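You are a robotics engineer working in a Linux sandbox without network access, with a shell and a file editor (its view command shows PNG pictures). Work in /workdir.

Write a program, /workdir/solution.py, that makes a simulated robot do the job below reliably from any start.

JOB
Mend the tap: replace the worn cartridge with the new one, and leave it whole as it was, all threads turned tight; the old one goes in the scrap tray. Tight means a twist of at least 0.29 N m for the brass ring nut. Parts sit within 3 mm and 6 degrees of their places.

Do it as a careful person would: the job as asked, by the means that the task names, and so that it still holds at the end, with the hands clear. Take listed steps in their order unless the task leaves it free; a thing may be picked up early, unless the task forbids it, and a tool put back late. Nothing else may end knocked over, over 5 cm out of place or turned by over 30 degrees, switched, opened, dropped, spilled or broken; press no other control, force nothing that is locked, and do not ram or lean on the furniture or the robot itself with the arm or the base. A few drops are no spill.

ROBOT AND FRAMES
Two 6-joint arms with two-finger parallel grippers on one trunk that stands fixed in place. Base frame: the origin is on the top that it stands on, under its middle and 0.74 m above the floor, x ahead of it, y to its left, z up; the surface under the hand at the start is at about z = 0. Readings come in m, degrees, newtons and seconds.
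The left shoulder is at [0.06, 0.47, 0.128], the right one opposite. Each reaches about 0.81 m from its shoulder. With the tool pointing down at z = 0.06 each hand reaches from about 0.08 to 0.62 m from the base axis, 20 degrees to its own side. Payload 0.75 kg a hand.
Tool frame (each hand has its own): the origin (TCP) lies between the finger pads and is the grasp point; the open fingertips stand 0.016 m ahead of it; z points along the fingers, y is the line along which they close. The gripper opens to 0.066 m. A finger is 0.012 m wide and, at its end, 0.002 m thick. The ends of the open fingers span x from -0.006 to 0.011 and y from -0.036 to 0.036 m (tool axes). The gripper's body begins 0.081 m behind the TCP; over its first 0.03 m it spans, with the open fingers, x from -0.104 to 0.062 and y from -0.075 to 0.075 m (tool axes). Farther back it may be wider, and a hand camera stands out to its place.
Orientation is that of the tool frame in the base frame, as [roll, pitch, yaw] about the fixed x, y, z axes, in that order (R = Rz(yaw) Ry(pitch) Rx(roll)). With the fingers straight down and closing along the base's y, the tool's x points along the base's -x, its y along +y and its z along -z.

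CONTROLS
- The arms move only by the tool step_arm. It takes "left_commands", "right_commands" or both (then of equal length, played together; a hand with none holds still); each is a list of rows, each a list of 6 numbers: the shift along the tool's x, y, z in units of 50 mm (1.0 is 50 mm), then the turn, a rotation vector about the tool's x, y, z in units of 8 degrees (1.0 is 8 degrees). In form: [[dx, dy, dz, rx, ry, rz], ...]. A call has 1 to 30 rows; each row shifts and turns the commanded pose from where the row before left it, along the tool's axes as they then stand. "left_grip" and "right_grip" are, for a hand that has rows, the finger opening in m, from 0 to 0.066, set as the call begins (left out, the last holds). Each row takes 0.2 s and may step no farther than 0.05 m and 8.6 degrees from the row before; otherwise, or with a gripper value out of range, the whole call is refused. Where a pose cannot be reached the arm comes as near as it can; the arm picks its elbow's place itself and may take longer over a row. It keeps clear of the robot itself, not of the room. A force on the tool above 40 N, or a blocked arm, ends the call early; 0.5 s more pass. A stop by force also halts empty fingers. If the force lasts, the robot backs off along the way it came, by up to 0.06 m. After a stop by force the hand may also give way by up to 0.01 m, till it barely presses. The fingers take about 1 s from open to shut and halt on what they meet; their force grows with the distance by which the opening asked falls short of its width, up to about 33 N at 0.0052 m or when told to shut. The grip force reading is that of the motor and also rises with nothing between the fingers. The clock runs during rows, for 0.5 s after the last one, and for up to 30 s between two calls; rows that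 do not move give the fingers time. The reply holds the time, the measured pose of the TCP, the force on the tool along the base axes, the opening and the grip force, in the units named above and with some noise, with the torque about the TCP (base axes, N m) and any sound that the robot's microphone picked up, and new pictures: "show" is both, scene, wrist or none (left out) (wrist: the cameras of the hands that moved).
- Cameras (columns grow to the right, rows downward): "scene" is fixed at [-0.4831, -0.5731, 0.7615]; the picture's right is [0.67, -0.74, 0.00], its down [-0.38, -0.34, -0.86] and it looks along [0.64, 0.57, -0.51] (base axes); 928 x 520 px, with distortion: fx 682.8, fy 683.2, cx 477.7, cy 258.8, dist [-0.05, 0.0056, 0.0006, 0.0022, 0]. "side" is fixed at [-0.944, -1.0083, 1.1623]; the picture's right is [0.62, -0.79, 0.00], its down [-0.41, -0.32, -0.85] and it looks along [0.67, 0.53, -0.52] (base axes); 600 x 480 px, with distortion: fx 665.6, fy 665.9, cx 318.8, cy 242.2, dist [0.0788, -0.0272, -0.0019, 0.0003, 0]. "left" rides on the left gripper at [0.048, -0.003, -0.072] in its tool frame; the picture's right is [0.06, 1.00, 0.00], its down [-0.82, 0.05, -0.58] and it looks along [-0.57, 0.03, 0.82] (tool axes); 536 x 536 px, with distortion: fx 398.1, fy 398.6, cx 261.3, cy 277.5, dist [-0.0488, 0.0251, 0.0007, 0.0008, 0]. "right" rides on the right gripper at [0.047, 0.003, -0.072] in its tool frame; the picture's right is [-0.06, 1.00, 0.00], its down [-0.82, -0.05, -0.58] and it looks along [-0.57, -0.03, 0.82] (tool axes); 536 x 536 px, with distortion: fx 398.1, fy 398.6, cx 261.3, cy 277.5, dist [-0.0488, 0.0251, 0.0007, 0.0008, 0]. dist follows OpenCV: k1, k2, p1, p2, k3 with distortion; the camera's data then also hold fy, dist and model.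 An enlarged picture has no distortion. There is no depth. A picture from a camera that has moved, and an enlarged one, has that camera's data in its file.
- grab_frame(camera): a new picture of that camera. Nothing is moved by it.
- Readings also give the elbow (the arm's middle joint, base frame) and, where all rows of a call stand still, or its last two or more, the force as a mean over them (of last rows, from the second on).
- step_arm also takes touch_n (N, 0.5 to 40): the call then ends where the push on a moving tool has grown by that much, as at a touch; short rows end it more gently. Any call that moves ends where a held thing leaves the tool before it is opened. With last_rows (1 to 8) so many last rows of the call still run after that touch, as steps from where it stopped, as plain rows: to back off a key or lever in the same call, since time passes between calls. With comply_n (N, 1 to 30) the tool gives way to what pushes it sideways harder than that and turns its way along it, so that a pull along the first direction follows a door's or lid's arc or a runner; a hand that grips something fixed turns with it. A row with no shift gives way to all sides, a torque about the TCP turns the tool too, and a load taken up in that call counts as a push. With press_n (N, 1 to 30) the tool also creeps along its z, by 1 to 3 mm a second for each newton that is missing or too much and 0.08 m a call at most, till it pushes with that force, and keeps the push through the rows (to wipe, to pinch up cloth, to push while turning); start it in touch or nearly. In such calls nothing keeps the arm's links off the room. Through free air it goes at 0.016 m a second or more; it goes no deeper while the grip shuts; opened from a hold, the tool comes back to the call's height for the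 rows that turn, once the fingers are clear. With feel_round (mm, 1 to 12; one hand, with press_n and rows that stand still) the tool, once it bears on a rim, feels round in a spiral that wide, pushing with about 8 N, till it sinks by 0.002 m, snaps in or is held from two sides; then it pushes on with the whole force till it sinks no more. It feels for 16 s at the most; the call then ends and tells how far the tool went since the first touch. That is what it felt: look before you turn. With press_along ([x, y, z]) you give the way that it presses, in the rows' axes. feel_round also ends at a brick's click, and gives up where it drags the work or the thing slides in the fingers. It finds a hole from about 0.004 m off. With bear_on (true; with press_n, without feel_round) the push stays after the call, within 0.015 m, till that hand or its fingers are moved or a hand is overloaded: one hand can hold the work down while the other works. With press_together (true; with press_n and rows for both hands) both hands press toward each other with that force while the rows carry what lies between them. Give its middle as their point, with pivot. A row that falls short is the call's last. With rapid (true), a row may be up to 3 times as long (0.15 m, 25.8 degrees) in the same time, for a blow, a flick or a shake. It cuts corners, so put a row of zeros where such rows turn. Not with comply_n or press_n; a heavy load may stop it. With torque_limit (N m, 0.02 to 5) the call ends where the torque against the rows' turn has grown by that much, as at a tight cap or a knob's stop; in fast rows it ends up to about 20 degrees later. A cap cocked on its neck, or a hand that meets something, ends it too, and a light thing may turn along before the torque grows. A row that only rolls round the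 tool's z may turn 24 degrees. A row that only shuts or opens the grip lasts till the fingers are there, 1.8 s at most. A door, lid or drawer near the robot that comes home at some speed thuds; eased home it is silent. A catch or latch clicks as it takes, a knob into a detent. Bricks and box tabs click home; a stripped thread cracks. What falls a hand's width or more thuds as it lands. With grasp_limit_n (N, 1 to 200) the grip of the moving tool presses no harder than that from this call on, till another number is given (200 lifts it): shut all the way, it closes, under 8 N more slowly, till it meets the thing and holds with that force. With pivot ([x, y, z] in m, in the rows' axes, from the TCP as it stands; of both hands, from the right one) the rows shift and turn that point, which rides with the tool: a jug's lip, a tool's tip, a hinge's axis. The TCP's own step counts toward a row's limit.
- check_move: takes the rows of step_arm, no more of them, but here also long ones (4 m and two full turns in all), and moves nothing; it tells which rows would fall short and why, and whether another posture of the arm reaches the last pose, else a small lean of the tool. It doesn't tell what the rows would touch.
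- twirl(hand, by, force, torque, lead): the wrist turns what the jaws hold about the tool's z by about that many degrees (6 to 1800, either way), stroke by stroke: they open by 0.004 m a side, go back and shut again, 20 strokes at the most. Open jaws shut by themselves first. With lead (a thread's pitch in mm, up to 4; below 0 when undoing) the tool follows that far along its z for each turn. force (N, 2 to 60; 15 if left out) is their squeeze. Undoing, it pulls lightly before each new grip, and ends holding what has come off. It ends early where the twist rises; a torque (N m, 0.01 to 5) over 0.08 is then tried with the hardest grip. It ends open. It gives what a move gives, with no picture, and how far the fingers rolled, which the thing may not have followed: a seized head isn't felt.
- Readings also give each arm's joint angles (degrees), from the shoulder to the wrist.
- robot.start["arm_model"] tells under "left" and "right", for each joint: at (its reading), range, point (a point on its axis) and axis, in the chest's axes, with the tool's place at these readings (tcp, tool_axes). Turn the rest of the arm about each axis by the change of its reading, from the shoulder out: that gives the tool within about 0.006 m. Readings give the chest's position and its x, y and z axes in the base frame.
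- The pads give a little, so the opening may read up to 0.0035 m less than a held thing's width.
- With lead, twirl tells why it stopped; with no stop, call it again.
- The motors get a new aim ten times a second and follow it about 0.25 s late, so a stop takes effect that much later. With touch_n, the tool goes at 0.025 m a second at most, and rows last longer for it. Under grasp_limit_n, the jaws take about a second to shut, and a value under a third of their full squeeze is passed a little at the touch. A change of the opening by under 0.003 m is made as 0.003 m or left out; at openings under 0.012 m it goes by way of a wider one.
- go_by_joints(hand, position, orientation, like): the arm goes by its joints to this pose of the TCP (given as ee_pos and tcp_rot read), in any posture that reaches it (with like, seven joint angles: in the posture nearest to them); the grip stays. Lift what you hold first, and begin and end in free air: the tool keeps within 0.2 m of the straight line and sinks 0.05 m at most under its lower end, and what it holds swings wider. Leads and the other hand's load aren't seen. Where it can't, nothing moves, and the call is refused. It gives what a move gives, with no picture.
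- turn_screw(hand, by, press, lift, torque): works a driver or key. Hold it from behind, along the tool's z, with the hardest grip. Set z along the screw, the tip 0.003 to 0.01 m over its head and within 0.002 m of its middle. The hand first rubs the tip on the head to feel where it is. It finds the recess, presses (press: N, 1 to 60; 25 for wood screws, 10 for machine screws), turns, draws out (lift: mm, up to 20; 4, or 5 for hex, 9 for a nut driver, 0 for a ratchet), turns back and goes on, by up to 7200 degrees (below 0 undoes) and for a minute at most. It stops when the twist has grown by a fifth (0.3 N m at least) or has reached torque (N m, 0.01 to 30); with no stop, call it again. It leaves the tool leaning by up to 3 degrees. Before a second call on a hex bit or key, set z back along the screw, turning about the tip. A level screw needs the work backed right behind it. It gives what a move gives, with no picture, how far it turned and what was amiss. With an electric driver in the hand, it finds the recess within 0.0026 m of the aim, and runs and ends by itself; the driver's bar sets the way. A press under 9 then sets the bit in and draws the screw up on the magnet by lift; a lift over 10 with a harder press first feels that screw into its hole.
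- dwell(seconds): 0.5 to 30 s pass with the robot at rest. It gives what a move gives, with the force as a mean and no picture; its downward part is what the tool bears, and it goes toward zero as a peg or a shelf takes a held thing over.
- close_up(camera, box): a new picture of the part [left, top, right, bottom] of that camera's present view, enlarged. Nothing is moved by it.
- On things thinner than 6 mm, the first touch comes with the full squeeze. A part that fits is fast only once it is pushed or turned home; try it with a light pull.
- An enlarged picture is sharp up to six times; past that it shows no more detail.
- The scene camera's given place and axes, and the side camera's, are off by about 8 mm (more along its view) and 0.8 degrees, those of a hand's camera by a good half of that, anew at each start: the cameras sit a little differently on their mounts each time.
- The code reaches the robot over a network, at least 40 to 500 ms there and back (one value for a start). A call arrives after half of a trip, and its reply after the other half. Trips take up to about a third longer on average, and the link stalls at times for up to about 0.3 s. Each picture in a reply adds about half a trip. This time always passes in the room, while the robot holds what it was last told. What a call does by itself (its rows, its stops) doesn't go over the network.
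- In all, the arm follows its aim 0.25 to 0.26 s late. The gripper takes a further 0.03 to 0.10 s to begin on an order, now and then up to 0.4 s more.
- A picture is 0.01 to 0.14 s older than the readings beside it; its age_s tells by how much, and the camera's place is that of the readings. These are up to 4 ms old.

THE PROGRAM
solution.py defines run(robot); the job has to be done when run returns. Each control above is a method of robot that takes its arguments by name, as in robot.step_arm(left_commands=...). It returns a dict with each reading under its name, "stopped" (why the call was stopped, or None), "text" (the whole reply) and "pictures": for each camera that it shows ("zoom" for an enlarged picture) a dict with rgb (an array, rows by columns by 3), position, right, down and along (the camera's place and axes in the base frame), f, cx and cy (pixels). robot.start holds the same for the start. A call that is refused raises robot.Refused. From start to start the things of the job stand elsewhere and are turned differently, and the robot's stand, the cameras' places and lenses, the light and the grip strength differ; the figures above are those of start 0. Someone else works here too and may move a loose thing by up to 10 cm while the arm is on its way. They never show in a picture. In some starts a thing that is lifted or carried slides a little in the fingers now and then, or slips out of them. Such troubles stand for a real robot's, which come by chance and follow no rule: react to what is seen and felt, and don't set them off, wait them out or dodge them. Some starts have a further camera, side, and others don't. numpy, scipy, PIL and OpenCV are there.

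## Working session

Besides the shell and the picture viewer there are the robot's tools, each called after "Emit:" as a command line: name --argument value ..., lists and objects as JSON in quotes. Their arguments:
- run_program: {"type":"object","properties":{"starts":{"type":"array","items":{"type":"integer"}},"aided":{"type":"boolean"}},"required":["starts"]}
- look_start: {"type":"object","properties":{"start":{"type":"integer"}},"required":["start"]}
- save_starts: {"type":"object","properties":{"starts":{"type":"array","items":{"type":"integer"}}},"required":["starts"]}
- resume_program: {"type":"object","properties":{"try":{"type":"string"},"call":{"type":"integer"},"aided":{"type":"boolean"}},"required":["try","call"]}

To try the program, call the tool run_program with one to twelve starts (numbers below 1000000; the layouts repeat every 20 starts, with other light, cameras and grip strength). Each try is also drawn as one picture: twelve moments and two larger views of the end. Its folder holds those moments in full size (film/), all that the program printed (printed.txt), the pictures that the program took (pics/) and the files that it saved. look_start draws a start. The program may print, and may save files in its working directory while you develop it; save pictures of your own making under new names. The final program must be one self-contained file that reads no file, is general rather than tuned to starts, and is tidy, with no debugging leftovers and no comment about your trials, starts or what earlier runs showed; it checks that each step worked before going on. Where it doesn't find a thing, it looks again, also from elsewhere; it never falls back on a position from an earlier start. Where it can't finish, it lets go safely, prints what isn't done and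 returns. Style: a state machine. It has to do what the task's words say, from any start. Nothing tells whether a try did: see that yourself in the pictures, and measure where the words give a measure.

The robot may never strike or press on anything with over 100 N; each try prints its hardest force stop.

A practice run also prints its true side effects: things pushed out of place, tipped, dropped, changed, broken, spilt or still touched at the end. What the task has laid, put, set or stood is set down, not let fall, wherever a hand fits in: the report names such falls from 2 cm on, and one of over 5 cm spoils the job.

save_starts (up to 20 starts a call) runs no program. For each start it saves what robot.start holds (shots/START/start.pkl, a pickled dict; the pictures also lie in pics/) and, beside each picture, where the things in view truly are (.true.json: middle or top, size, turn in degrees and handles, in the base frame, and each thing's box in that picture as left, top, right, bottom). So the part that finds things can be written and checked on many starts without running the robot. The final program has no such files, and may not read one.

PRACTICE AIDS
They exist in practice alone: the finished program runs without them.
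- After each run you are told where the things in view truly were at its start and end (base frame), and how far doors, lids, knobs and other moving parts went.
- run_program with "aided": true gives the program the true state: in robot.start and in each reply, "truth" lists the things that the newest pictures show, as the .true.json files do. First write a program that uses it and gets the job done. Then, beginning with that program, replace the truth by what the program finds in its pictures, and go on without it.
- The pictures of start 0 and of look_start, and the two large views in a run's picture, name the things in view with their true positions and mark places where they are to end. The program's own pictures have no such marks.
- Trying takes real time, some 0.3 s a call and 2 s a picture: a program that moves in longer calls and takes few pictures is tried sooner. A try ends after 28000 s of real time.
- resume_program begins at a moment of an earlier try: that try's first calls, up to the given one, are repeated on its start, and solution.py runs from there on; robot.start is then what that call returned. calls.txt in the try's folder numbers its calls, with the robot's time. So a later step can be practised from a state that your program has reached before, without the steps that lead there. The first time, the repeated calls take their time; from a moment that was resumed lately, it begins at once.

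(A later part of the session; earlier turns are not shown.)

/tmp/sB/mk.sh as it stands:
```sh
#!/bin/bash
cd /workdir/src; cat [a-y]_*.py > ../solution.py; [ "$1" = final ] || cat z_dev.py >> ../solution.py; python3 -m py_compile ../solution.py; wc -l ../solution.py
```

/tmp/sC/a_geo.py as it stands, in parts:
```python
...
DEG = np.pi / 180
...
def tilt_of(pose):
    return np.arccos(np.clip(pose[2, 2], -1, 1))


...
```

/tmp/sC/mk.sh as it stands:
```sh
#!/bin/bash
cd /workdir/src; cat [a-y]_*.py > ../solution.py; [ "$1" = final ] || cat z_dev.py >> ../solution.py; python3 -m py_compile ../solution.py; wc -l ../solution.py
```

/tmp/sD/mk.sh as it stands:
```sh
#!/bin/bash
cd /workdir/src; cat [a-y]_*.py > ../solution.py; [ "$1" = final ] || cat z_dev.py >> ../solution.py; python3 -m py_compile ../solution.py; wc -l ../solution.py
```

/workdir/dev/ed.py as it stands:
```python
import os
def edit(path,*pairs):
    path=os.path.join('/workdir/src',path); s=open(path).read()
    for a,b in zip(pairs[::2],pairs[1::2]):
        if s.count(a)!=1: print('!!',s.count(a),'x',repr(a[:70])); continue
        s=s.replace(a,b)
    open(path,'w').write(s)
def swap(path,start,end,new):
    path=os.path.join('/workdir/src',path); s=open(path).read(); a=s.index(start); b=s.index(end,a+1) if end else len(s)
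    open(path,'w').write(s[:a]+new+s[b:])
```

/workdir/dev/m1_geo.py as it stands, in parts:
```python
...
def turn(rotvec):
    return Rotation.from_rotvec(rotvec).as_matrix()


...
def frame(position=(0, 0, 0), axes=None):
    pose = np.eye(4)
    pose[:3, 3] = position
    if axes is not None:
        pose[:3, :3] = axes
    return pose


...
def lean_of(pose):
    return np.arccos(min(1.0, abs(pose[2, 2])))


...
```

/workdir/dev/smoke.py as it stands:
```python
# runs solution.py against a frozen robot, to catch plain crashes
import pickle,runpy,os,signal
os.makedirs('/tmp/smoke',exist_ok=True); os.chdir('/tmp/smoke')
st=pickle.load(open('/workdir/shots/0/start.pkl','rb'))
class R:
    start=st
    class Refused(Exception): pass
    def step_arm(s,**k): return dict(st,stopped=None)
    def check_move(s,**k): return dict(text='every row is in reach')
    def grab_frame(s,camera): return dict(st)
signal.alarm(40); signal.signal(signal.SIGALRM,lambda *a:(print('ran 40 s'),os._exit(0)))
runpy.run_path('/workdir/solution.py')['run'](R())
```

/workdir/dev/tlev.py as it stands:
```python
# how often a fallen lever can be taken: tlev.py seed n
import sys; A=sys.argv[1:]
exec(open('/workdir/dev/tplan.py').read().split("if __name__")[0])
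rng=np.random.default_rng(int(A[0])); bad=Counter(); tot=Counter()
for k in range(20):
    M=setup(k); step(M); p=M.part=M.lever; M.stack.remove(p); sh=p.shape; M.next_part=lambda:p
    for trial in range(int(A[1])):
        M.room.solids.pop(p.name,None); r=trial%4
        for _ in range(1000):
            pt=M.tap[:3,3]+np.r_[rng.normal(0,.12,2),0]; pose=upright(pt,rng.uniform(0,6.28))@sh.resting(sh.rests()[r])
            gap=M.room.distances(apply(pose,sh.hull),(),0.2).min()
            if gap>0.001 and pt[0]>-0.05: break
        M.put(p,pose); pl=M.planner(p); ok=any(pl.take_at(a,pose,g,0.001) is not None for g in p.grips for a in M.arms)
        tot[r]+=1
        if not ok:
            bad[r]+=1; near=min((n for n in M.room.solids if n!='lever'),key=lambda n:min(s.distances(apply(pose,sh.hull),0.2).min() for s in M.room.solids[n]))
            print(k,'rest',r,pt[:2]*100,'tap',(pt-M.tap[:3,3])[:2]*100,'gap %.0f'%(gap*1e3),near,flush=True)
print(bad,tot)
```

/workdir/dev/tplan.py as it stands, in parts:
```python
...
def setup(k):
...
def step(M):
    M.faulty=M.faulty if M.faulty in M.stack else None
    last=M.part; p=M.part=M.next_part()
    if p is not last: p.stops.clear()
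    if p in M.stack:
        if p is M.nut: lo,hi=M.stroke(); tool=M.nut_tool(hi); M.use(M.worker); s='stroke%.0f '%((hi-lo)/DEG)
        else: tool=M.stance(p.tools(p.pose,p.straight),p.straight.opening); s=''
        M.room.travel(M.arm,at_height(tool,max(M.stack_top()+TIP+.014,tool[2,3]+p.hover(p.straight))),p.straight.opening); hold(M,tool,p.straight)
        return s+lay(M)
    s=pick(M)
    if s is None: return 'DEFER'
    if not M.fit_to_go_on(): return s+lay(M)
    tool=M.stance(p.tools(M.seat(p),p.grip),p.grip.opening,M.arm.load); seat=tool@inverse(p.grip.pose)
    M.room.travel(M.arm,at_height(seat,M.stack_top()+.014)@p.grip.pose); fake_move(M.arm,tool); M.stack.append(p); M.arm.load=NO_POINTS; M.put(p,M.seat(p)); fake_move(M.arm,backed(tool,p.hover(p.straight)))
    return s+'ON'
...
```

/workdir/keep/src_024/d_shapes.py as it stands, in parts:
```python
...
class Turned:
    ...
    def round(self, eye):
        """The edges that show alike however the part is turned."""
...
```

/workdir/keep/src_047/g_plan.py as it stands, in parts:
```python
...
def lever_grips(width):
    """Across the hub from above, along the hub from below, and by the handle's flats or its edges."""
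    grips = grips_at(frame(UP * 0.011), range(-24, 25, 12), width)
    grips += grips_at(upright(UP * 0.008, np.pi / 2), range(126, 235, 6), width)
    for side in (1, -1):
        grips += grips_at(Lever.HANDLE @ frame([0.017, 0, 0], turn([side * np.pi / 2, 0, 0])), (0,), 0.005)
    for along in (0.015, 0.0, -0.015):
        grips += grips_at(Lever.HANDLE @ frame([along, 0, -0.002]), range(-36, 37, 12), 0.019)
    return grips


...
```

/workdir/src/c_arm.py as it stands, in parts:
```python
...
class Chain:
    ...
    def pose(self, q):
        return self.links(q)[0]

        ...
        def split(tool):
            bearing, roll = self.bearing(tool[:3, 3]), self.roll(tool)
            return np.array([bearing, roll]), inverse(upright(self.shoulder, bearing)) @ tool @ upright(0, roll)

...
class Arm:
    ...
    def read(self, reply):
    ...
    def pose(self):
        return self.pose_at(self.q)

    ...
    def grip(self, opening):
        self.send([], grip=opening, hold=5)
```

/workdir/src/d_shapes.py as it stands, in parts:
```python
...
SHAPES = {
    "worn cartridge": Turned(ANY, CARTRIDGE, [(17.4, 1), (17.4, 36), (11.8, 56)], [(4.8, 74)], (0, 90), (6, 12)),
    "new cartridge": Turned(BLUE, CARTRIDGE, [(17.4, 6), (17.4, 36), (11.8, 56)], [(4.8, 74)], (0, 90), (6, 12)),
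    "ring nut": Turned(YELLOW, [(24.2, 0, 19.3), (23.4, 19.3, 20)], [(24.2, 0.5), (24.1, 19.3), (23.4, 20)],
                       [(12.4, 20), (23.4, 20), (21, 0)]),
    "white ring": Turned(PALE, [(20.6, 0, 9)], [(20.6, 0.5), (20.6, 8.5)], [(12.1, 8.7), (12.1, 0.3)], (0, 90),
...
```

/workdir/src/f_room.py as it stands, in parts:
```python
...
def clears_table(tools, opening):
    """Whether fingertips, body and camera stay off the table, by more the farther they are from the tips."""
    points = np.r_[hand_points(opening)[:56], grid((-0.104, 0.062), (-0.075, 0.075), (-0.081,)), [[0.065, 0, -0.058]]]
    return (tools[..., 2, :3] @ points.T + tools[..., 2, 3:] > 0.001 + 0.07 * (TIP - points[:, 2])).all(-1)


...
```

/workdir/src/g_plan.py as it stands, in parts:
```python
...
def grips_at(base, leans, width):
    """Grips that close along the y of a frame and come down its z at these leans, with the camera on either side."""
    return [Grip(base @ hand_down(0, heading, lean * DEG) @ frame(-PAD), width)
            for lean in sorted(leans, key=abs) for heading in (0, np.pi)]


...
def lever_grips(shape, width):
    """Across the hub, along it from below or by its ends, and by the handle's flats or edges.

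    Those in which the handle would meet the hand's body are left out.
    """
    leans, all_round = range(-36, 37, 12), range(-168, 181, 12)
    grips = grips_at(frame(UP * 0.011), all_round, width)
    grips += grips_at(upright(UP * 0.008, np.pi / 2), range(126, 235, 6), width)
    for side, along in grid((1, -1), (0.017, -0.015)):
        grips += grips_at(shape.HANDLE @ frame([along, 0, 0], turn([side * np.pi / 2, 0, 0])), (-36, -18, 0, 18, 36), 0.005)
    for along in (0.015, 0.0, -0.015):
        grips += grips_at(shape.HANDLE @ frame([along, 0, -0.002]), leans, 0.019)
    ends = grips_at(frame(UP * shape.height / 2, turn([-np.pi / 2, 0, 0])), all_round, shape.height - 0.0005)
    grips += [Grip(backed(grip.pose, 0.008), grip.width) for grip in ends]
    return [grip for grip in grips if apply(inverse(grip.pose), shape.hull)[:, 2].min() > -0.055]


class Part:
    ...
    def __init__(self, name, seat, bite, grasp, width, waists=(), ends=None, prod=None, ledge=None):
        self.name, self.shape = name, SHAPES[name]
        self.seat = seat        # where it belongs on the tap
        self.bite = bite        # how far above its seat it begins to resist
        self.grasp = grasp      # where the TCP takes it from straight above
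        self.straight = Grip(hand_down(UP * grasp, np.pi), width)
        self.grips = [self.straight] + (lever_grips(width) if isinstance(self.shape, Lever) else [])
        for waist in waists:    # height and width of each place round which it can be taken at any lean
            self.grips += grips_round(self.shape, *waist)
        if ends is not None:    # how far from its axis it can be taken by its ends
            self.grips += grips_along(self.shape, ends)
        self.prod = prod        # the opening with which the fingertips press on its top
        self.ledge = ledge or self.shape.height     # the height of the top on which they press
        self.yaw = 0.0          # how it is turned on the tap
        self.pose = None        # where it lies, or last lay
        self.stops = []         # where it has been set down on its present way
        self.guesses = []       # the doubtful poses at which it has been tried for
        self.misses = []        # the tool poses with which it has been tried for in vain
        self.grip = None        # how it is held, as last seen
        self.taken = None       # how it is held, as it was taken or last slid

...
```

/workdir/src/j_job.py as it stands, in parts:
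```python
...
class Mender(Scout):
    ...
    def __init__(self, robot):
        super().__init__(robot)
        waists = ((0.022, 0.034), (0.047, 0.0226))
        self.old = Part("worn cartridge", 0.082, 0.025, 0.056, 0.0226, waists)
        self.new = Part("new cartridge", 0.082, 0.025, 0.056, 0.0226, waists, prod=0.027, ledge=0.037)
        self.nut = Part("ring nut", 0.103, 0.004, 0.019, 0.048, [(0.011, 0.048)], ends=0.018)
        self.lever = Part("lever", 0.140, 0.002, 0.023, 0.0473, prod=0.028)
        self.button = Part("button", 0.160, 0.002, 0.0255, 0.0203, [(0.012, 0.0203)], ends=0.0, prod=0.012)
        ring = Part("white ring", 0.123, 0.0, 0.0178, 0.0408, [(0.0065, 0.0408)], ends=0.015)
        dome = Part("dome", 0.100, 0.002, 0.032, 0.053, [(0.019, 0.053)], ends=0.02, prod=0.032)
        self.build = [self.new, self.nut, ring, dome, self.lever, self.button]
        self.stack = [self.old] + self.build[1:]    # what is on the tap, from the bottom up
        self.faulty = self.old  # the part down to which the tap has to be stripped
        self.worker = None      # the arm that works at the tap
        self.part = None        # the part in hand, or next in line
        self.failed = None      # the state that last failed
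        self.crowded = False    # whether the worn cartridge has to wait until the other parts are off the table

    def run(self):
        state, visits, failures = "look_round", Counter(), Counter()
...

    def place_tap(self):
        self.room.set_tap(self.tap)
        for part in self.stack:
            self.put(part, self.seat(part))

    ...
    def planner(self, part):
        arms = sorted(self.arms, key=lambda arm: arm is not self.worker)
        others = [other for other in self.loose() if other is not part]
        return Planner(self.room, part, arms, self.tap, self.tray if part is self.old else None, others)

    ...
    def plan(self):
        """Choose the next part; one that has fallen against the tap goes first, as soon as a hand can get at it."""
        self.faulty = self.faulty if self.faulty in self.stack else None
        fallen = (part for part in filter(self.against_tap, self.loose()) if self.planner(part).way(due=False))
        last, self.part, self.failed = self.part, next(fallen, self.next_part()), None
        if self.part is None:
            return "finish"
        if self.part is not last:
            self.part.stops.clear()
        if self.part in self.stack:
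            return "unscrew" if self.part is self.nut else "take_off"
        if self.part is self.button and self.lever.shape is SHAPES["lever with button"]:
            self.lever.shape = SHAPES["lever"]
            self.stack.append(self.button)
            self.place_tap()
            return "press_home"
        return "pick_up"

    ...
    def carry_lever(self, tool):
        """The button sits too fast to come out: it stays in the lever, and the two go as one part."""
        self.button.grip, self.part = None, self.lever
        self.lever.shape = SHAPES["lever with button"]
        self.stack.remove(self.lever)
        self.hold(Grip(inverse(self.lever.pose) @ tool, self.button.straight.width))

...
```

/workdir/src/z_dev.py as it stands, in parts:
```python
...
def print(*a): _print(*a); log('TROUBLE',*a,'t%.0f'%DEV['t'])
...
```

```bash
cd /workdir; PYTHONPATH=/workdir/dev python3 - <<'E'
from ed import *
edit('g_plan.py',"self.grips = [self.straight] + (lever_grips(width) if isinstance(self.shape, Lever) else [])","self.grips = [self.straight]")
edit('j_job.py','''            self.lever.shape = SHAPES["lever"]
''','''            self.shape_lever("lever")
''','''        self.lever.shape = SHAPES["lever with button"]
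''','''        self.shape_lever("lever with button")
''','''        self.crowded = False    # whether the worn cartridge has to wait until the other parts are off the table
''','''        self.crowded = False    # whether the worn cartridge has to wait until the other parts are off the table
        self.shape_lever("lever")
''','''    def place_tap(self):''','''    def shape_lever(self, name):
        lever = self.lever
        lever.shape = SHAPES[name]
        lever.grips = [lever.straight] + lever_grips(lever.shape, lever.straight.width)

    def place_tap(self):''')
E
cat dev/x_drop.py; (timeout 400 python3 dev/tfall.py 1 40 1 > /tmp/f1.txt 2>&1 &); timeout 400 python3 dev/tlev.py 1 12 | tail -15; sleep 30; cut -c1-200 /tmp/f1.txt
```

```text
# EXPERIMENT: let each part fall over the tap and picture it where it ends
import random
def _truth(M,part):
    T=[]
    for c in ('scene','side'):
        if c in M.robot.start['pictures'] and not T:
            T=[t for t in M.robot.grab_frame(camera=c).get('truth',[]) if TN[part.name] in t['name'] and 'centre' in t]
    return T and T[0]
def _drop(M):
    arm,part=M.arm,M.part; rnd=random.Random(int(M.tap[0,3]*1e7)+len(M.stack))
    a=rnd.uniform(0,6.28); d=rnd.choice([0.012,0.02,0.03])
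    arm.move(frame(toward(a)*d)@arm.pose@nudge(np.r_[0,0,0,0,rnd.uniform(-.2,.2),0]),stride=0.01)
    arm.grip(OPEN); arm.load=NO_POINTS; M.robot.dwell(seconds=5)
    arm.move(raised(arm.pose,0.03)); arm.look(); M.park(arm)
    t=_truth(M,part); near=M.tap[:3,3]*[1,1,0]
    if not t:
        for p in [near+[-.1,.1,0],near+[-.1,-.1,0],near+[.1,.1,0],near+[.1,-.1,0]]:
            M.watcher(p)
            if M.look_at(p,0.28,0.06):
                t=[x for x in DEV['frame'].get('truth',[]) if TN[part.name] in x['name'] and 'centre' in x]; t=t and t[0]
                if t: break
    log('DROP',part.name,'%.0f'%(d*1e3),t and ((np.array(t['centre'])-near)*1e3,t['tilt'],t['foot_top_z']))
    if t:
        p=np.array(t['centre']); part.pose=upright(p*[1,1,0]); part.grip=None
        M.room.solids[part.name]=[post(part.pose,0.05,max(t['foot_top_z'][1],0.03))]
        DEV['state']='dropped'
        if M.in_reach(p) and p[2]>-0.02:
            M.watcher(p)
            for r,dist in ((0,0.2),(75,0.15),(-75,0.15),(150,0.15)): M.look_at(p,dist,0.05,(r,r*0.7))
        if norm((p-near)[:2])<0.03 and p[2]>0.08: return None
    M.scrapped|=part is M.old
    return None if part is M.new else 'plan'
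Mender.lay_down=lambda M,f=Mender.lay_down: f(M) if M.part is M.new else _drop(M)
def _putdrop(M):
    M.room.travel(M.arm,hand_down(M.tap[:3,3]+UP*0.185,M.arm.chain.bearing(M.tap[:3,3]))); return _drop(M)
Mender.put_on=_putdrop
0 rest 2 [21. 22.] tap [-6.  7.] gap 5 tap
0 rest 3 [30. 26.] tap [ 3. 11.] gap 10 tap
1 rest 3 [48. 16.] tap [16.  6.] gap 30 tap
3 rest 3 [10.  5.] tap [-17.  -0.] gap 9 tap
4 rest 2 [63.  9.] tap [31. -1.] gap 41 leaflet
4 rest 3 [47.  8.] tap [15. -2.] gap 20 leaflet
5 rest 0 [37. 18.] tap [10.  3.] gap 7 tap
10 rest 0 [18. 10.] tap [11. -5.] gap 4 leaflet
12 rest 3 [19. 23.] tap [-8.  8.] gap 3 tap
14 rest 2 [7. 7.] tap [-15.  -3.] gap 13 tap
17 rest 3 [68.  9.] tap [36. -1.] gap 5 leaflet
17 rest 0 [56. -0.] tap [ 24. -10.] gap 89 leaflet
17 rest 1 [40. 15.] tap [8. 5.] gap 2 leaflet
Counter({3: 6, 2: 3, 0: 3, 1: 1}) Counter({0: 60, 1: 60, 2: 60, 3: 60})
9 lever [12.  7.] tilt 90 gap 14 1s <l l8>l[-1. 30.] t35 l55 | <l l0 OK
6 lever [34. 26.] tilt 0 gap 5 1s <l l4>l[23. 62.] t0 l4 | <l l0 OK
17 lever [41.  4.] tilt 0 gap 7 0s <l l0 OK
17 lever [32. -5.] tilt 176 gap 26 2s <l l36>l[18. 22.] t97 l47 | <l l18>l[22. 24.] t28 l61 | <l l0 OK
18 lever [2. 8.] tilt 90 gap 8 0s TROUBLE cannot get at lever
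17 lever [41. 13.] tilt 90 gap 6 0s TROUBLE cannot get at lever
9 lever [ 9. 14.] tilt 90 gap 27 1s <l l8>l[-3. 32.] t35 l55 | <l l0 OK
4 lever [12. -4.] tilt 176 gap 12 2s <l l18>l[18. 22.] t104 l58 | <l l18>l[22. 24.] t28 l61 | <l l0 OK
15 lever [29. 23.] tilt 90 gap 21 1s <l l8>l[20. 28.] t35 l55 | <l l0 OK
12 lever [37. 13.] tilt 90 gap 7 1s <l l3>l[28. 38.] t35 l56 | <l l0 OK
6 lever [16. -3.] tilt 90 gap 23 1s <r l26>r[34.  2.] t28 l61 | <l l0 OK
2 lever [33. -7.] tilt 90 gap 12 14s <r l8>r[ 5. 19.] t42 l48 | <l l0 OK
16 lever [-23.  22.] tilt 90 gap 127 1s <l l26>l[-8. 26.] t28 l61 | <l l0 OK
2 lever [12. 12.] tilt 90 gap 3 1s <l l3>l[ 7. 23.] t35 l56 | <l l0 OK
6 lever [25.  5.] tilt 176 gap 8 2s <l l4>l[11. 28.] t180 l0 | <l l42>l[14. 30.] t90 l48 | <l l0>l[25. 63.] t35 l55 | <l l0 OK
13 lever [13. 15.] tilt 90 gap 8 1s <l l3>l[30. 22.] t35 l56 | <l l0 OK
16 lever [ 1. 30.] tilt 176 gap 26 1s <l l42>l[-10.  26.] t90 l48 | <l l0>l[-9. 26.] t35 l55 | <l l0 OK
9 lever [ 8. 28.] tilt 0 gap 29 0s <l l0 OK
13 lever [14. 27.] tilt 0 gap 34 0s <l l0 OK
12 lever [25.  1.] tilt 0 gap 34 0s <l l0 OK
19 lever [17. 16.] tilt 0 gap 12 1s <l l12>l[22. 24.] t0 l12 | <l l0 OK
19 lever [41.  2.] tilt 0 gap 15 1s <r l20>r[15. -5.] t0 l20 | <l l0 OK
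5 lever [20. -3.] tilt 0 gap 36 0s <l l0 OK
8 lever [13.  8.] tilt 0 gap 7 1s <l l12>l[ 7. 15.] t0 l12 | <l l0 OK
9 lever [34. -6.] tilt 176 gap 52 2s <r l42>r[37. -2.] t90 l48 | <l l12>l[-4. 31.] t35 l56 | <l l0 OK
15 lever [21.  2.] tilt 0 gap 13 1s <l l28>l[22. 26.] t0 l28 | <l l0 OK
12 lever [27. -6.] tilt 90 gap 108 2s <l l26>l[23. 33.] t28 l61 | <l l0 OK
16 lever [-2. 23.] tilt 90 gap 21 1s <l l10>l[-8. 30.] t42 l53 | <l l0 OK
6 lever [44.  7.] tilt 90 gap 41 1s <l l26>l[25. 63.] t28 l61 | <l l0 OK
17 lever [49.  9.] tilt 90 gap 13 2s <l l9>l[20. 28.] t35 l55 | <l l0 OK
7 lever [41. 15.] tilt 90 gap 42 1s <l l26>l[32. 35.] t28 l61 | <l l0 OK
16 lever [-20.  18.] tilt 90 gap 72 1s <l l26>l[-9. 30.] t28 l61 | <l l0 OK
10 lever [-6. 22.] tilt 176 gap 6 2s <l l42>l[-11.  28.] t90 l48 | <l l18>l[-9. 27.] t28 l61 | <l l0 OK
8 lever [36.  9.] tilt 90 gap 42 1s <l l8>l[ 7. 17.] t35 l55 | <l l0 OK
19 lever [48. -6.] tilt 90 gap 41 2s <l l26>l[22. 24.] t28 l61 | <l l0 OK
12 lever [39.  7.] tilt 90 gap 1 1s <l l3>l[27. 35.] t35 l56 | <l l0 OK
```

```bash
cd /workdir; PYTHONPATH=/workdir/dev python3 - <<'E'
from ed import *
edit('g_plan.py','''                    return max(lean_of(tool), lean_of(release @ grip.pose)) + 0.2 * (arm is not self.finisher) \\
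                        + 0.3 * max(-tool[2, 0], 0)
''','''                    return max(lean_of(tool), lean_of(release @ grip.pose)) + 0.2 * lean_of(tool) \\
                        + 0.2 * (arm is not self.finisher) + 0.3 * max(-tool[2, 0], 0)
''')
E
cat > /tmp/t3.py <<'E'
import sys; sys.argv=['x','n']
exec(open('/workdir/dev/tplan.py').read().split("if __name__")[0])
M=setup(0)
for nm in ('lever','lever with button'):
    M.shape_lever(nm); t=time.time(); pl=M.planner(M.lever); print(nm,len(M.lever.grips),'%.2fs'%(time.time()-t))
    C=Counter()
    for g,s in zip(M.lever.grips,pl.stages):
        rel=tuple(round(tilt_of(p)/DEG) for p in pl.releases if clears_table(p@g.pose,g.opening))
        C[(round(g.width*1e3),'xyz'[abs(g.pose[:3,1]).argmax()],rel)]+=1
    for k,v in C.items(): print('  ',k,v)
E
python3 /tmp/t3.py
```

```text
lever 203 0.06s
   (47, 'y', (0,)) 14
   (47, 'y', ()) 15
   (47, 'y', (180,)) 16
   (47, 'x', (90, 97, 104)) 4
   (47, 'x', (90, 97, 104, 180)) 8
   (47, 'x', (97, 104, 180)) 8
   (47, 'x', (104, 180)) 4
   (47, 'x', (180,)) 14
   (5, 'z', (35, 42, 90, 97, 104)) 12
   (5, 'z', (90, 97, 104)) 12
   (5, 'z', (28, 35, 42, 90, 97, 104)) 6
   (5, 'z', (42, 90, 97, 104)) 6
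   (19, 'y', (0, 28, 28, 35, 35, 42, 42)) 30
   (19, 'y', (0, 28, 28)) 2
   (19, 'y', (0,)) 2
   (19, 'y', (0, 28, 28, 35, 35)) 6
   (26, 'z', (35, 42, 90, 97, 104)) 8
   (26, 'z', (42, 90, 97, 104)) 8
   (26, 'z', (90, 97, 104)) 14
   (26, 'z', (90,)) 2
   (26, 'z', ()) 10
   (26, 'z', (90, 97)) 2
lever with button 203 0.05s
   (47, 'y', (0,)) 14
   (47, 'y', ()) 15
   (47, 'y', (180,)) 16
   (47, 'x', (90, 97, 104)) 2
   (47, 'x', (90, 97, 104, 180)) 10
   (47, 'x', (97, 104, 180)) 8
   (47, 'x', (104, 180)) 4
   (47, 'x', (180,)) 14
   (5, 'z', (35, 42, 90, 97, 104)) 12
   (5, 'z', (90, 97, 104)) 12
   (5, 'z', (28, 35, 42, 90, 97, 104)) 6
   (5, 'z', (42, 90, 97, 104)) 6
   (19, 'y', (0, 28, 28, 35, 35, 42, 42)) 30
   (19, 'y', (0, 28, 28)) 2
   (19, 'y', (0,)) 2
   (19, 'y', (0, 28, 28, 35, 35)) 6
   (36, 'z', (28, 35, 42, 90, 97, 104)) 4
   (36, 'z', (35, 42, 90, 97, 104)) 8
   (36, 'z', (90, 97, 104)) 14
   (36, 'z', (42, 90, 97, 104)) 4
   (36, 'z', (90,)) 2
   (36, 'z', ()) 10
   (36, 'z', (90, 97)) 2
```

```bash
cd /workdir; sed -i 's/            s=pick(M)$/            s=pick(M)\n            if s is None: out.append("DEFER"); break/' dev/tfall.py; (timeout 500 python3 dev/tfall.py 2 60 > /tmp/f2.txt 2>&1 &); python3 dev/tplan.py nominal $(seq 0 19) > /tmp/p1.txt 2>&1; grep -c "butt:<lON$" /tmp/p1.txt; grep TROUBLE /tmp/p1.txt; sleep 200; wc -l /tmp/f2.txt; grep -v "OK$" /tmp/f2.txt | cut -c1-200; grep "tilt [1-9]" /tmp/f2.txt | grep -v lever | cut -c1-170; src/mk.sh; python3 dev/smoke.py; awk 'length>120' src/[a-y]_*.py
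```

```text
20
60 /tmp/f2.txt
1 worn cartridge [52. 19.] tilt 90 gap 5 0s DEFER
1 ring nut [24.  3.] tilt 180 gap 3 1s TROUBLE cannot get at ring nut
3 white ring [55. 14.] tilt 90 gap 22 0s TROUBLE cannot get at white ring
9 white ring [ 6. -3.] tilt 90 gap 8 1s <l l32>l[ 0. 27.] t20 l40 | <l l0 OK
9 button [39. 12.] tilt 90 gap 52 2s <l l12>l[29. 39.] t90 l0 | <l l48>l[28. 38.] t0 l42 | <l l0 OK
5 button [42. 16.] tilt 180 gap 80 4s <l l36>l[ 2. 22.] t96 l48 | <l l48>l[ 5. 21.] t0 l42 | <l l0 OK
15 ring nut [40. -3.] tilt 90 gap 42 7s <r l0>r[16. -1.] t90 l0 | <r l27>r[13. -0.] t12 l54 | <l l0 OK
9 ring nut [28. 33.] tilt 90 gap 16 2s <l l0>l[-0. 25.] t90 l0 | <l l42>l[-1. 25.] t0 l48 | <l l0 OK
9 new cartridge [49.  2.] tilt 90 gap 128 3s <l l17>l[22.  4.] t90 l12 | <r l42>r[23.  0.] t0 l48 | <l l0 OK
1 worn cartridge [52. 19.] tilt 90 gap 5 0s DEFER
1 ring nut [24.  3.] tilt 180 gap 3 1s TROUBLE cannot get at ring nut
16 new cartridge [-3. 22.] tilt 90 gap 9 2s <l l17>l[-11.  14.] t6 l72 | <l l0 OK
10 button [-12.  23.] tilt 90 gap 52 2s <l l0>l[-3. 29.] t53 l37 | <l l23>l[ 0. 26.] t0 l30 | <l l0 OK
4 white ring [45. -7.] tilt 90 gap 45 4s <r l36>r[12. 18.] t20 l34 | <l l0 OK
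14 white ring [31. 18.] tilt 90 gap 1 1s <l l12>l[ 1. 14.] t40 l50 | <l l0 OK
14 ring nut [29. 34.] tilt 180 gap 10 3s <l l18>l[-3. 18.] t102 l60 | <l l36>l[-1. 14.] t6 l48 | <l l0 OK
19 button [28. 26.] tilt 53 gap 83 1s <l l24>l[28. 33.] t0 l30 | <l l0 OK
1 button [29. 19.] tilt 53 gap 14 1s <l l10>l[28. 33.] t6 l48 | <l l0 OK
3 white ring [55. 14.] tilt 90 gap 22 0s TROUBLE cannot get at white ring
4 dome [13. 16.] tilt 180 gap 38 3s <l l42>l[12. 17.] t90 l48 | <l l38>l[14. 18.] t0 l54 | <l l0 OK
10 button [17.  6.] tilt 90 gap 37 1s <r l36>r[17.  0.] t6 l48 | <l l0 OK
8 button [31. 10.] tilt 53 gap 26 1s <l l10>l[14. 22.] t12 l42 | <l l0 OK
0 button [21. -8.] tilt 53 gap 29 1s <r l29>r[15.  0.] t0 l24 | <l l0 OK
9 ring nut [18. 24.] tilt 90 gap 3 1s <l l24>l[-1. 25.] t12 l54 | <l l0 OK
6 ring nut [33.  5.] tilt 90 gap 23 1s <l l38>l[ 2. 13.] t12 l48 | <l l0 OK
14 worn cartridge [ 1. 16.] tilt 90 gap 14 2s <l l32>l[  6. -15.] t0 l60 | OK
17 dome [37. -2.] tilt 180 gap 29 4s <r l42>r[37. -6.] t90 l48 | <l l48>l[32. 23.] t0 l42 | <l l0 OK
3 new cartridge [10. 20.] tilt 90 gap 9 1s <l l38>l[ 8. 21.] t0 l54 | <l l0 OK
0 ring nut [31.  2.] tilt 90 gap 4 1s <l l0>l[32. 39.] t90 l0 | <l l38>l[31. 40.] t12 l48 | <l l0 OK
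17 ring nut [40. -2.] tilt 90 gap 40 1s <r l42>r[34. -2.] t0 l48 | <l l0 OK
17 new cartridge [21.  3.] tilt 90 gap 4 3s <l l27>l[ 3. 14.] t6 l72 | <l l0 OK
5 white ring [30.  4.] tilt 90 gap 33 1s <l l27>l[16.  3.] t40 l38 | <l l0 OK
2547 ../solution.py
        grips += grips_at(shape.HANDLE @ frame([along, 0, 0], turn([side * np.pi / 2, 0, 0])), (-36, -18, 0, 18, 36), 0.005)
```

```bash
cd /workdir; PYTHONPATH=/workdir/dev python3 - <<'E'
from ed import *
edit('g_plan.py','''        grips += grips_at(shape.HANDLE @ frame([along, 0, 0], turn([side * np.pi / 2, 0, 0])), (-36, -18, 0, 18, 36), 0.005)
''','''        flats = shape.HANDLE @ frame([along, 0, 0], turn([side * np.pi / 2, 0, 0]))
        grips += grips_at(flats, range(-36, 37, 18), 0.005)
''','''    leans, all_round = range(-36, 37, 12), range(-168, 181, 12)
''','''    all_round = range(-168, 181, 12)
''','frame([along, 0, -0.002]), leans, 0.019)','frame([along, 0, -0.002]), range(-36, 37, 12), 0.019)')
E
src/mk.sh; python3 dev/smoke.py; awk 'length>120' src/[a-y]_*.py; cp -r src keep/src_050
```

```text
2548 ../solution.py
```

Emit:
run_program --starts '[65,316,336,66,222,75,227]' --aided true

```text
start 65: the program ran to its end; ended at 2214 s after 1093 calls; force stops 0; side effects: none; picture: runs/050_start65/film.png
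truly, at the start (base frame, m): new cartridge middle [0.134, 0.126, 0.038], turned -129.0 degrees; chrome dome middle [0.27, 0.15, 0.12], turned -90.0 degrees; tap lever middle [0.233, 0.15, 0.157], turned -90.0 degrees; red index button middle [0.27, 0.15, 0.168], turned -90.0 degrees; scrap tray top [0.342, -0.087, 0.004], turned -85.0 degrees; tap leaflet middle [0.467, 0.474, 0.133], turned -96.0 degrees
truly, at the end (base frame, m): chrome dome middle [0.27, 0.15, 0.12], turned -92.0 degrees; tap lever middle [0.233, 0.151, 0.157], turned -91.0 degrees; red index button middle [0.27, 0.15, 0.168], turned -92.0 degrees; worn cartridge middle [0.341, -0.086, 0.042], turned -113.0 degrees; scrap tray top [0.342, -0.087, 0.004], turned -85.0 degrees; tap leaflet middle [0.467, 0.474, 0.133], turned -96.0 degrees
The ring nut is tight at 0.56 N m.
inspect: the lever does not show on its seat
find: the left arm was stopped: stopped in row 18 (left hand): the arm was blocked (hand on something outside); the commanded pose is now the measured one
lay_down: the left arm was stopped: stopped in row 9 (left hand): the held thing left the tool; the commanded pose is now the measured one
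The tap is mended and the worn cartridge is in the scrap tray.

start 316: the program ran to its end; ended at 1441 s after 766 calls; force stops 0; side effects: none; picture: runs/050_start316/film.png
truly, at the start (base frame, m): new cartridge middle [0.088, 0.007, 0.038], turned 142.0 degrees; chrome dome middle [0.07, 0.15, 0.12], turned -90.0 degrees; tap lever middle [0.033, 0.15, 0.157], turned -90.0 degrees; red index button middle [0.07, 0.15, 0.168], turned -90.0 degrees; scrap tray top [0.12, -0.144, 0.004], turned -83.0 degrees; tap leaflet middle [0.311, 0.277, 0.133], turned -80.0 degrees
truly, at the end (base frame, m): new cartridge middle [0.07, 0.15, 0.12], turned 56.0 degrees; chrome dome middle [0.07, 0.15, 0.12], turned -88.0 degrees; tap lever middle [0.033, 0.15, 0.157], turned -90.0 degrees; red index button middle [0.07, 0.15, 0.168], turned -91.0 degrees; worn cartridge middle [0.118, -0.148, 0.042], turned -104.0 degrees; scrap tray top [0.12, -0.144, 0.004], turned -83.0 degrees; tap leaflet middle [0.311, 0.277, 0.133], turned -80.0 degrees
The ring nut is tight at 0.54 N m.
The tap is mended and the worn cartridge is in the scrap tray.

start 336: the program ran to its end; ended at 1492 s after 918 calls; force stops 0; side effects: none; picture: runs/050_start336/film.png
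truly, at the start (base frame, m): new cartridge middle [0.088, 0.007, 0.038], turned 142.0 degrees; chrome dome middle [0.07, 0.15, 0.12], turned -90.0 degrees; tap lever middle [0.033, 0.15, 0.157], turned -90.0 degrees; red index button middle [0.07, 0.15, 0.168], turned -90.0 degrees; tap leaflet middle [0.311, 0.277, 0.133], turned -80.0 degrees
truly, at the end (base frame, m): new cartridge middle [0.07, 0.15, 0.12], turned 49.0 degrees; chrome dome middle [0.07, 0.15, 0.12], turned -82.0 degrees; tap lever middle [0.033, 0.15, 0.157], turned -90.0 degrees; red index button middle [0.07, 0.15, 0.168], turned 169.0 degrees; worn cartridge middle [0.12, -0.146, 0.042], turned -104.0 degrees; tap leaflet middle [0.407, 0.308, 0.133], turned -102.0 degrees
lay_down: the left arm was stopped: stopped in row 17 (left hand): the held thing left the tool; the commanded pose is now the measured one
The ring nut is tight at 0.57 N m.
The tap is mended and the worn cartridge is in the scrap tray.

start 66: the program ran to its end; ended at 1329 s after 868 calls; force stops 0; side effects: none; picture: runs/050_start66/film.png
truly, at the start (base frame, m): new cartridge middle [0.239, -0.045, 0.038], turned -59.0 degrees; chrome dome middle [0.27, 0.15, 0.12], turned -90.0 degrees; tap lever middle [0.233, 0.15, 0.157], turned -90.0 degrees; red index button middle [0.27, 0.15, 0.168], turned -90.0 degrees; scrap tray top [0.198, -0.177, 0.004], turned -121.0 degrees; tap leaflet middle [0.479, 0.378, 0.133], turned -70.0 degrees; scrap tray middle [0.198, -0.177, 0.015], turned -121.0 degrees
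truly, at the end (base frame, m): new cartridge middle [0.269, 0.15, 0.12], turned 7.0 degrees; chrome dome middle [0.27, 0.15, 0.12], turned -90.0 degrees; tap lever middle [0.233, 0.15, 0.157], turned -91.0 degrees; red index button middle [0.27, 0.15, 0.168], turned 20.0 degrees; worn cartridge middle [0.198, -0.178, 0.042], turned 163.0 degrees; scrap tray top [0.198, -0.176, 0.004], turned -121.0 degrees; tap leaflet middle [0.479, 0.378, 0.133], turned -70.0 degrees; scrap tray middle [0.198, -0.176, 0.015], turned -121.0 degrees
put_on: the left arm was stopped: stopped in row 8 (left hand): the held thing left the tool; the commanded pose is now the measured one
The ring nut is tight at 0.50 N m.
The tap is mended and the worn cartridge is in the scrap tray.

start 222: the program ran to its end; ended at 1377 s after 905 calls; force stops 0; side effects: none; picture: runs/050_start222/film.png
truly, at the start (base frame, m): new cartridge middle [0.397, -0.054, 0.038], turned -160.0 degrees; chrome dome middle [0.27, 0.05, 0.12], turned -90.0 degrees; tap lever middle [0.233, 0.05, 0.157], turned -90.0 degrees; red index button middle [0.27, 0.05, 0.168], turned -90.0 degrees; scrap tray top [0.163, -0.151, 0.004], turned -65.0 degrees; scrap tray middle [0.163, -0.151, 0.015], turned -65.0 degrees; tap leaflet middle [0.449, 0.35, 0.133], turned -98.0 degrees
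truly, at the end (base frame, m): chrome dome middle [0.27, 0.05, 0.12], turned -74.0 degrees; tap lever middle [0.233, 0.05, 0.157], turned -90.0 degrees; red index button middle [0.27, 0.05, 0.168], turned -92.0 degrees; worn cartridge middle [0.164, -0.155, 0.042], turned -138.0 degrees; scrap tray top [0.163, -0.151, 0.004], turned -65.0 degrees; tap leaflet middle [0.449, 0.35, 0.133], turned -98.0 degrees
The ring nut is tight at 0.60 N m.
The tap is mended and the worn cartridge is in the scrap tray.

start 75: the program ran to its end; ended at 1848 s after 1009 calls; force stops 0; side effects: none; picture: runs/050_start75/film.png
truly, at the start (base frame, m): new cartridge middle [0.453, 0.035, 0.038], turned 141.0 degrees; chrome dome middle [0.32, 0.1, 0.12], turned -90.0 degrees; tap lever middle [0.283, 0.1, 0.157], turned -90.0 degrees; red index button middle [0.32, 0.1, 0.168], turned -90.0 degrees; scrap tray top [0.307, -0.134, 0.004], turned -70.0 degrees; scrap tray middle [0.307, -0.134, 0.015], turned -70.0 degrees; tap leaflet middle [0.454, 0.386, 0.133], turned -74.0 degrees
truly, at the end (base frame, m): new cartridge middle [0.32, 0.1, 0.12], turned -31.0 degrees; chrome dome middle [0.32, 0.1, 0.12], turned -3.0 degrees; tap lever middle [0.283, 0.1, 0.157], turned -90.0 degrees; red index button middle [0.32, 0.1, 0.168], turned -7.0 degrees; worn cartridge middle [0.305, -0.135, 0.042], turned -120.0 degrees; scrap tray top [0.307, -0.134, 0.004], turned -70.0 degrees; tap leaflet middle [0.454, 0.386, 0.133], turned -74.0 degrees
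put_on: the left arm was stopped: stopped in row 5 (left hand): the held thing left the tool; the commanded pose is now the measured one
The ring nut is tight at 0.52 N m.
The tap is mended and the worn cartridge is in the scrap tray.

start 227: the program ran to its end; ended at 1838 s after 1005 calls; force stops 0; side effects: none; picture: runs/050_start227/film.png
truly, at the start (base frame, m): new cartridge middle [0.264, -0.049, 0.038], turned 7.0 degrees; chrome dome middle [0.27, 0.15, 0.12], turned -90.0 degrees; tap lever middle [0.233, 0.15, 0.157], turned -90.0 degrees; red index button middle [0.27, 0.15, 0.168], turned -90.0 degrees; scrap tray top [0.118, -0.162, 0.004], turned -105.0 degrees; scrap tray middle [0.118, -0.162, 0.015], turned -105.0 degrees; tap leaflet middle [0.55, 0.36, 0.133], turned -74.0 degrees
truly, at the end (base frame, m): new cartridge middle [0.27, 0.15, 0.12], turned 9.0 degrees; white limit ring middle [0.27, 0.15, 0.128], turned -90.0 degrees; brass ring nut middle [0.27, 0.15, 0.113], turned -65.0 degrees; chrome dome middle [0.27, 0.15, 0.12], turned -90.0 degrees; tap lever middle [0.233, 0.15, 0.157], turned -90.0 degrees; red index button middle [0.27, 0.15, 0.168], turned -93.0 degrees; worn cartridge middle [0.118, -0.163, 0.042], turned -17.0 degrees; scrap tray top [0.118, -0.162, 0.004], turned -105.0 degrees; tap leaflet middle [0.55, 0.36, 0.133], turned -74.0 degrees
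unscrew: the left arm was stopped: stopped in row 5 (left hand): the held thing left the tool; the commanded pose is now the measured one
lay_down: the left arm was stopped: stopped in row 17 (left hand): the held thing left the tool; the commanded pose is now the measured one
pick_up: the left arm was stopped: stopped in row 6 (left hand): the held thing left the tool; the commanded pose is now the measured one
The ring nut is tight at 0.53 N m.
The tap is mended and the worn cartridge is in the scrap tray.
```

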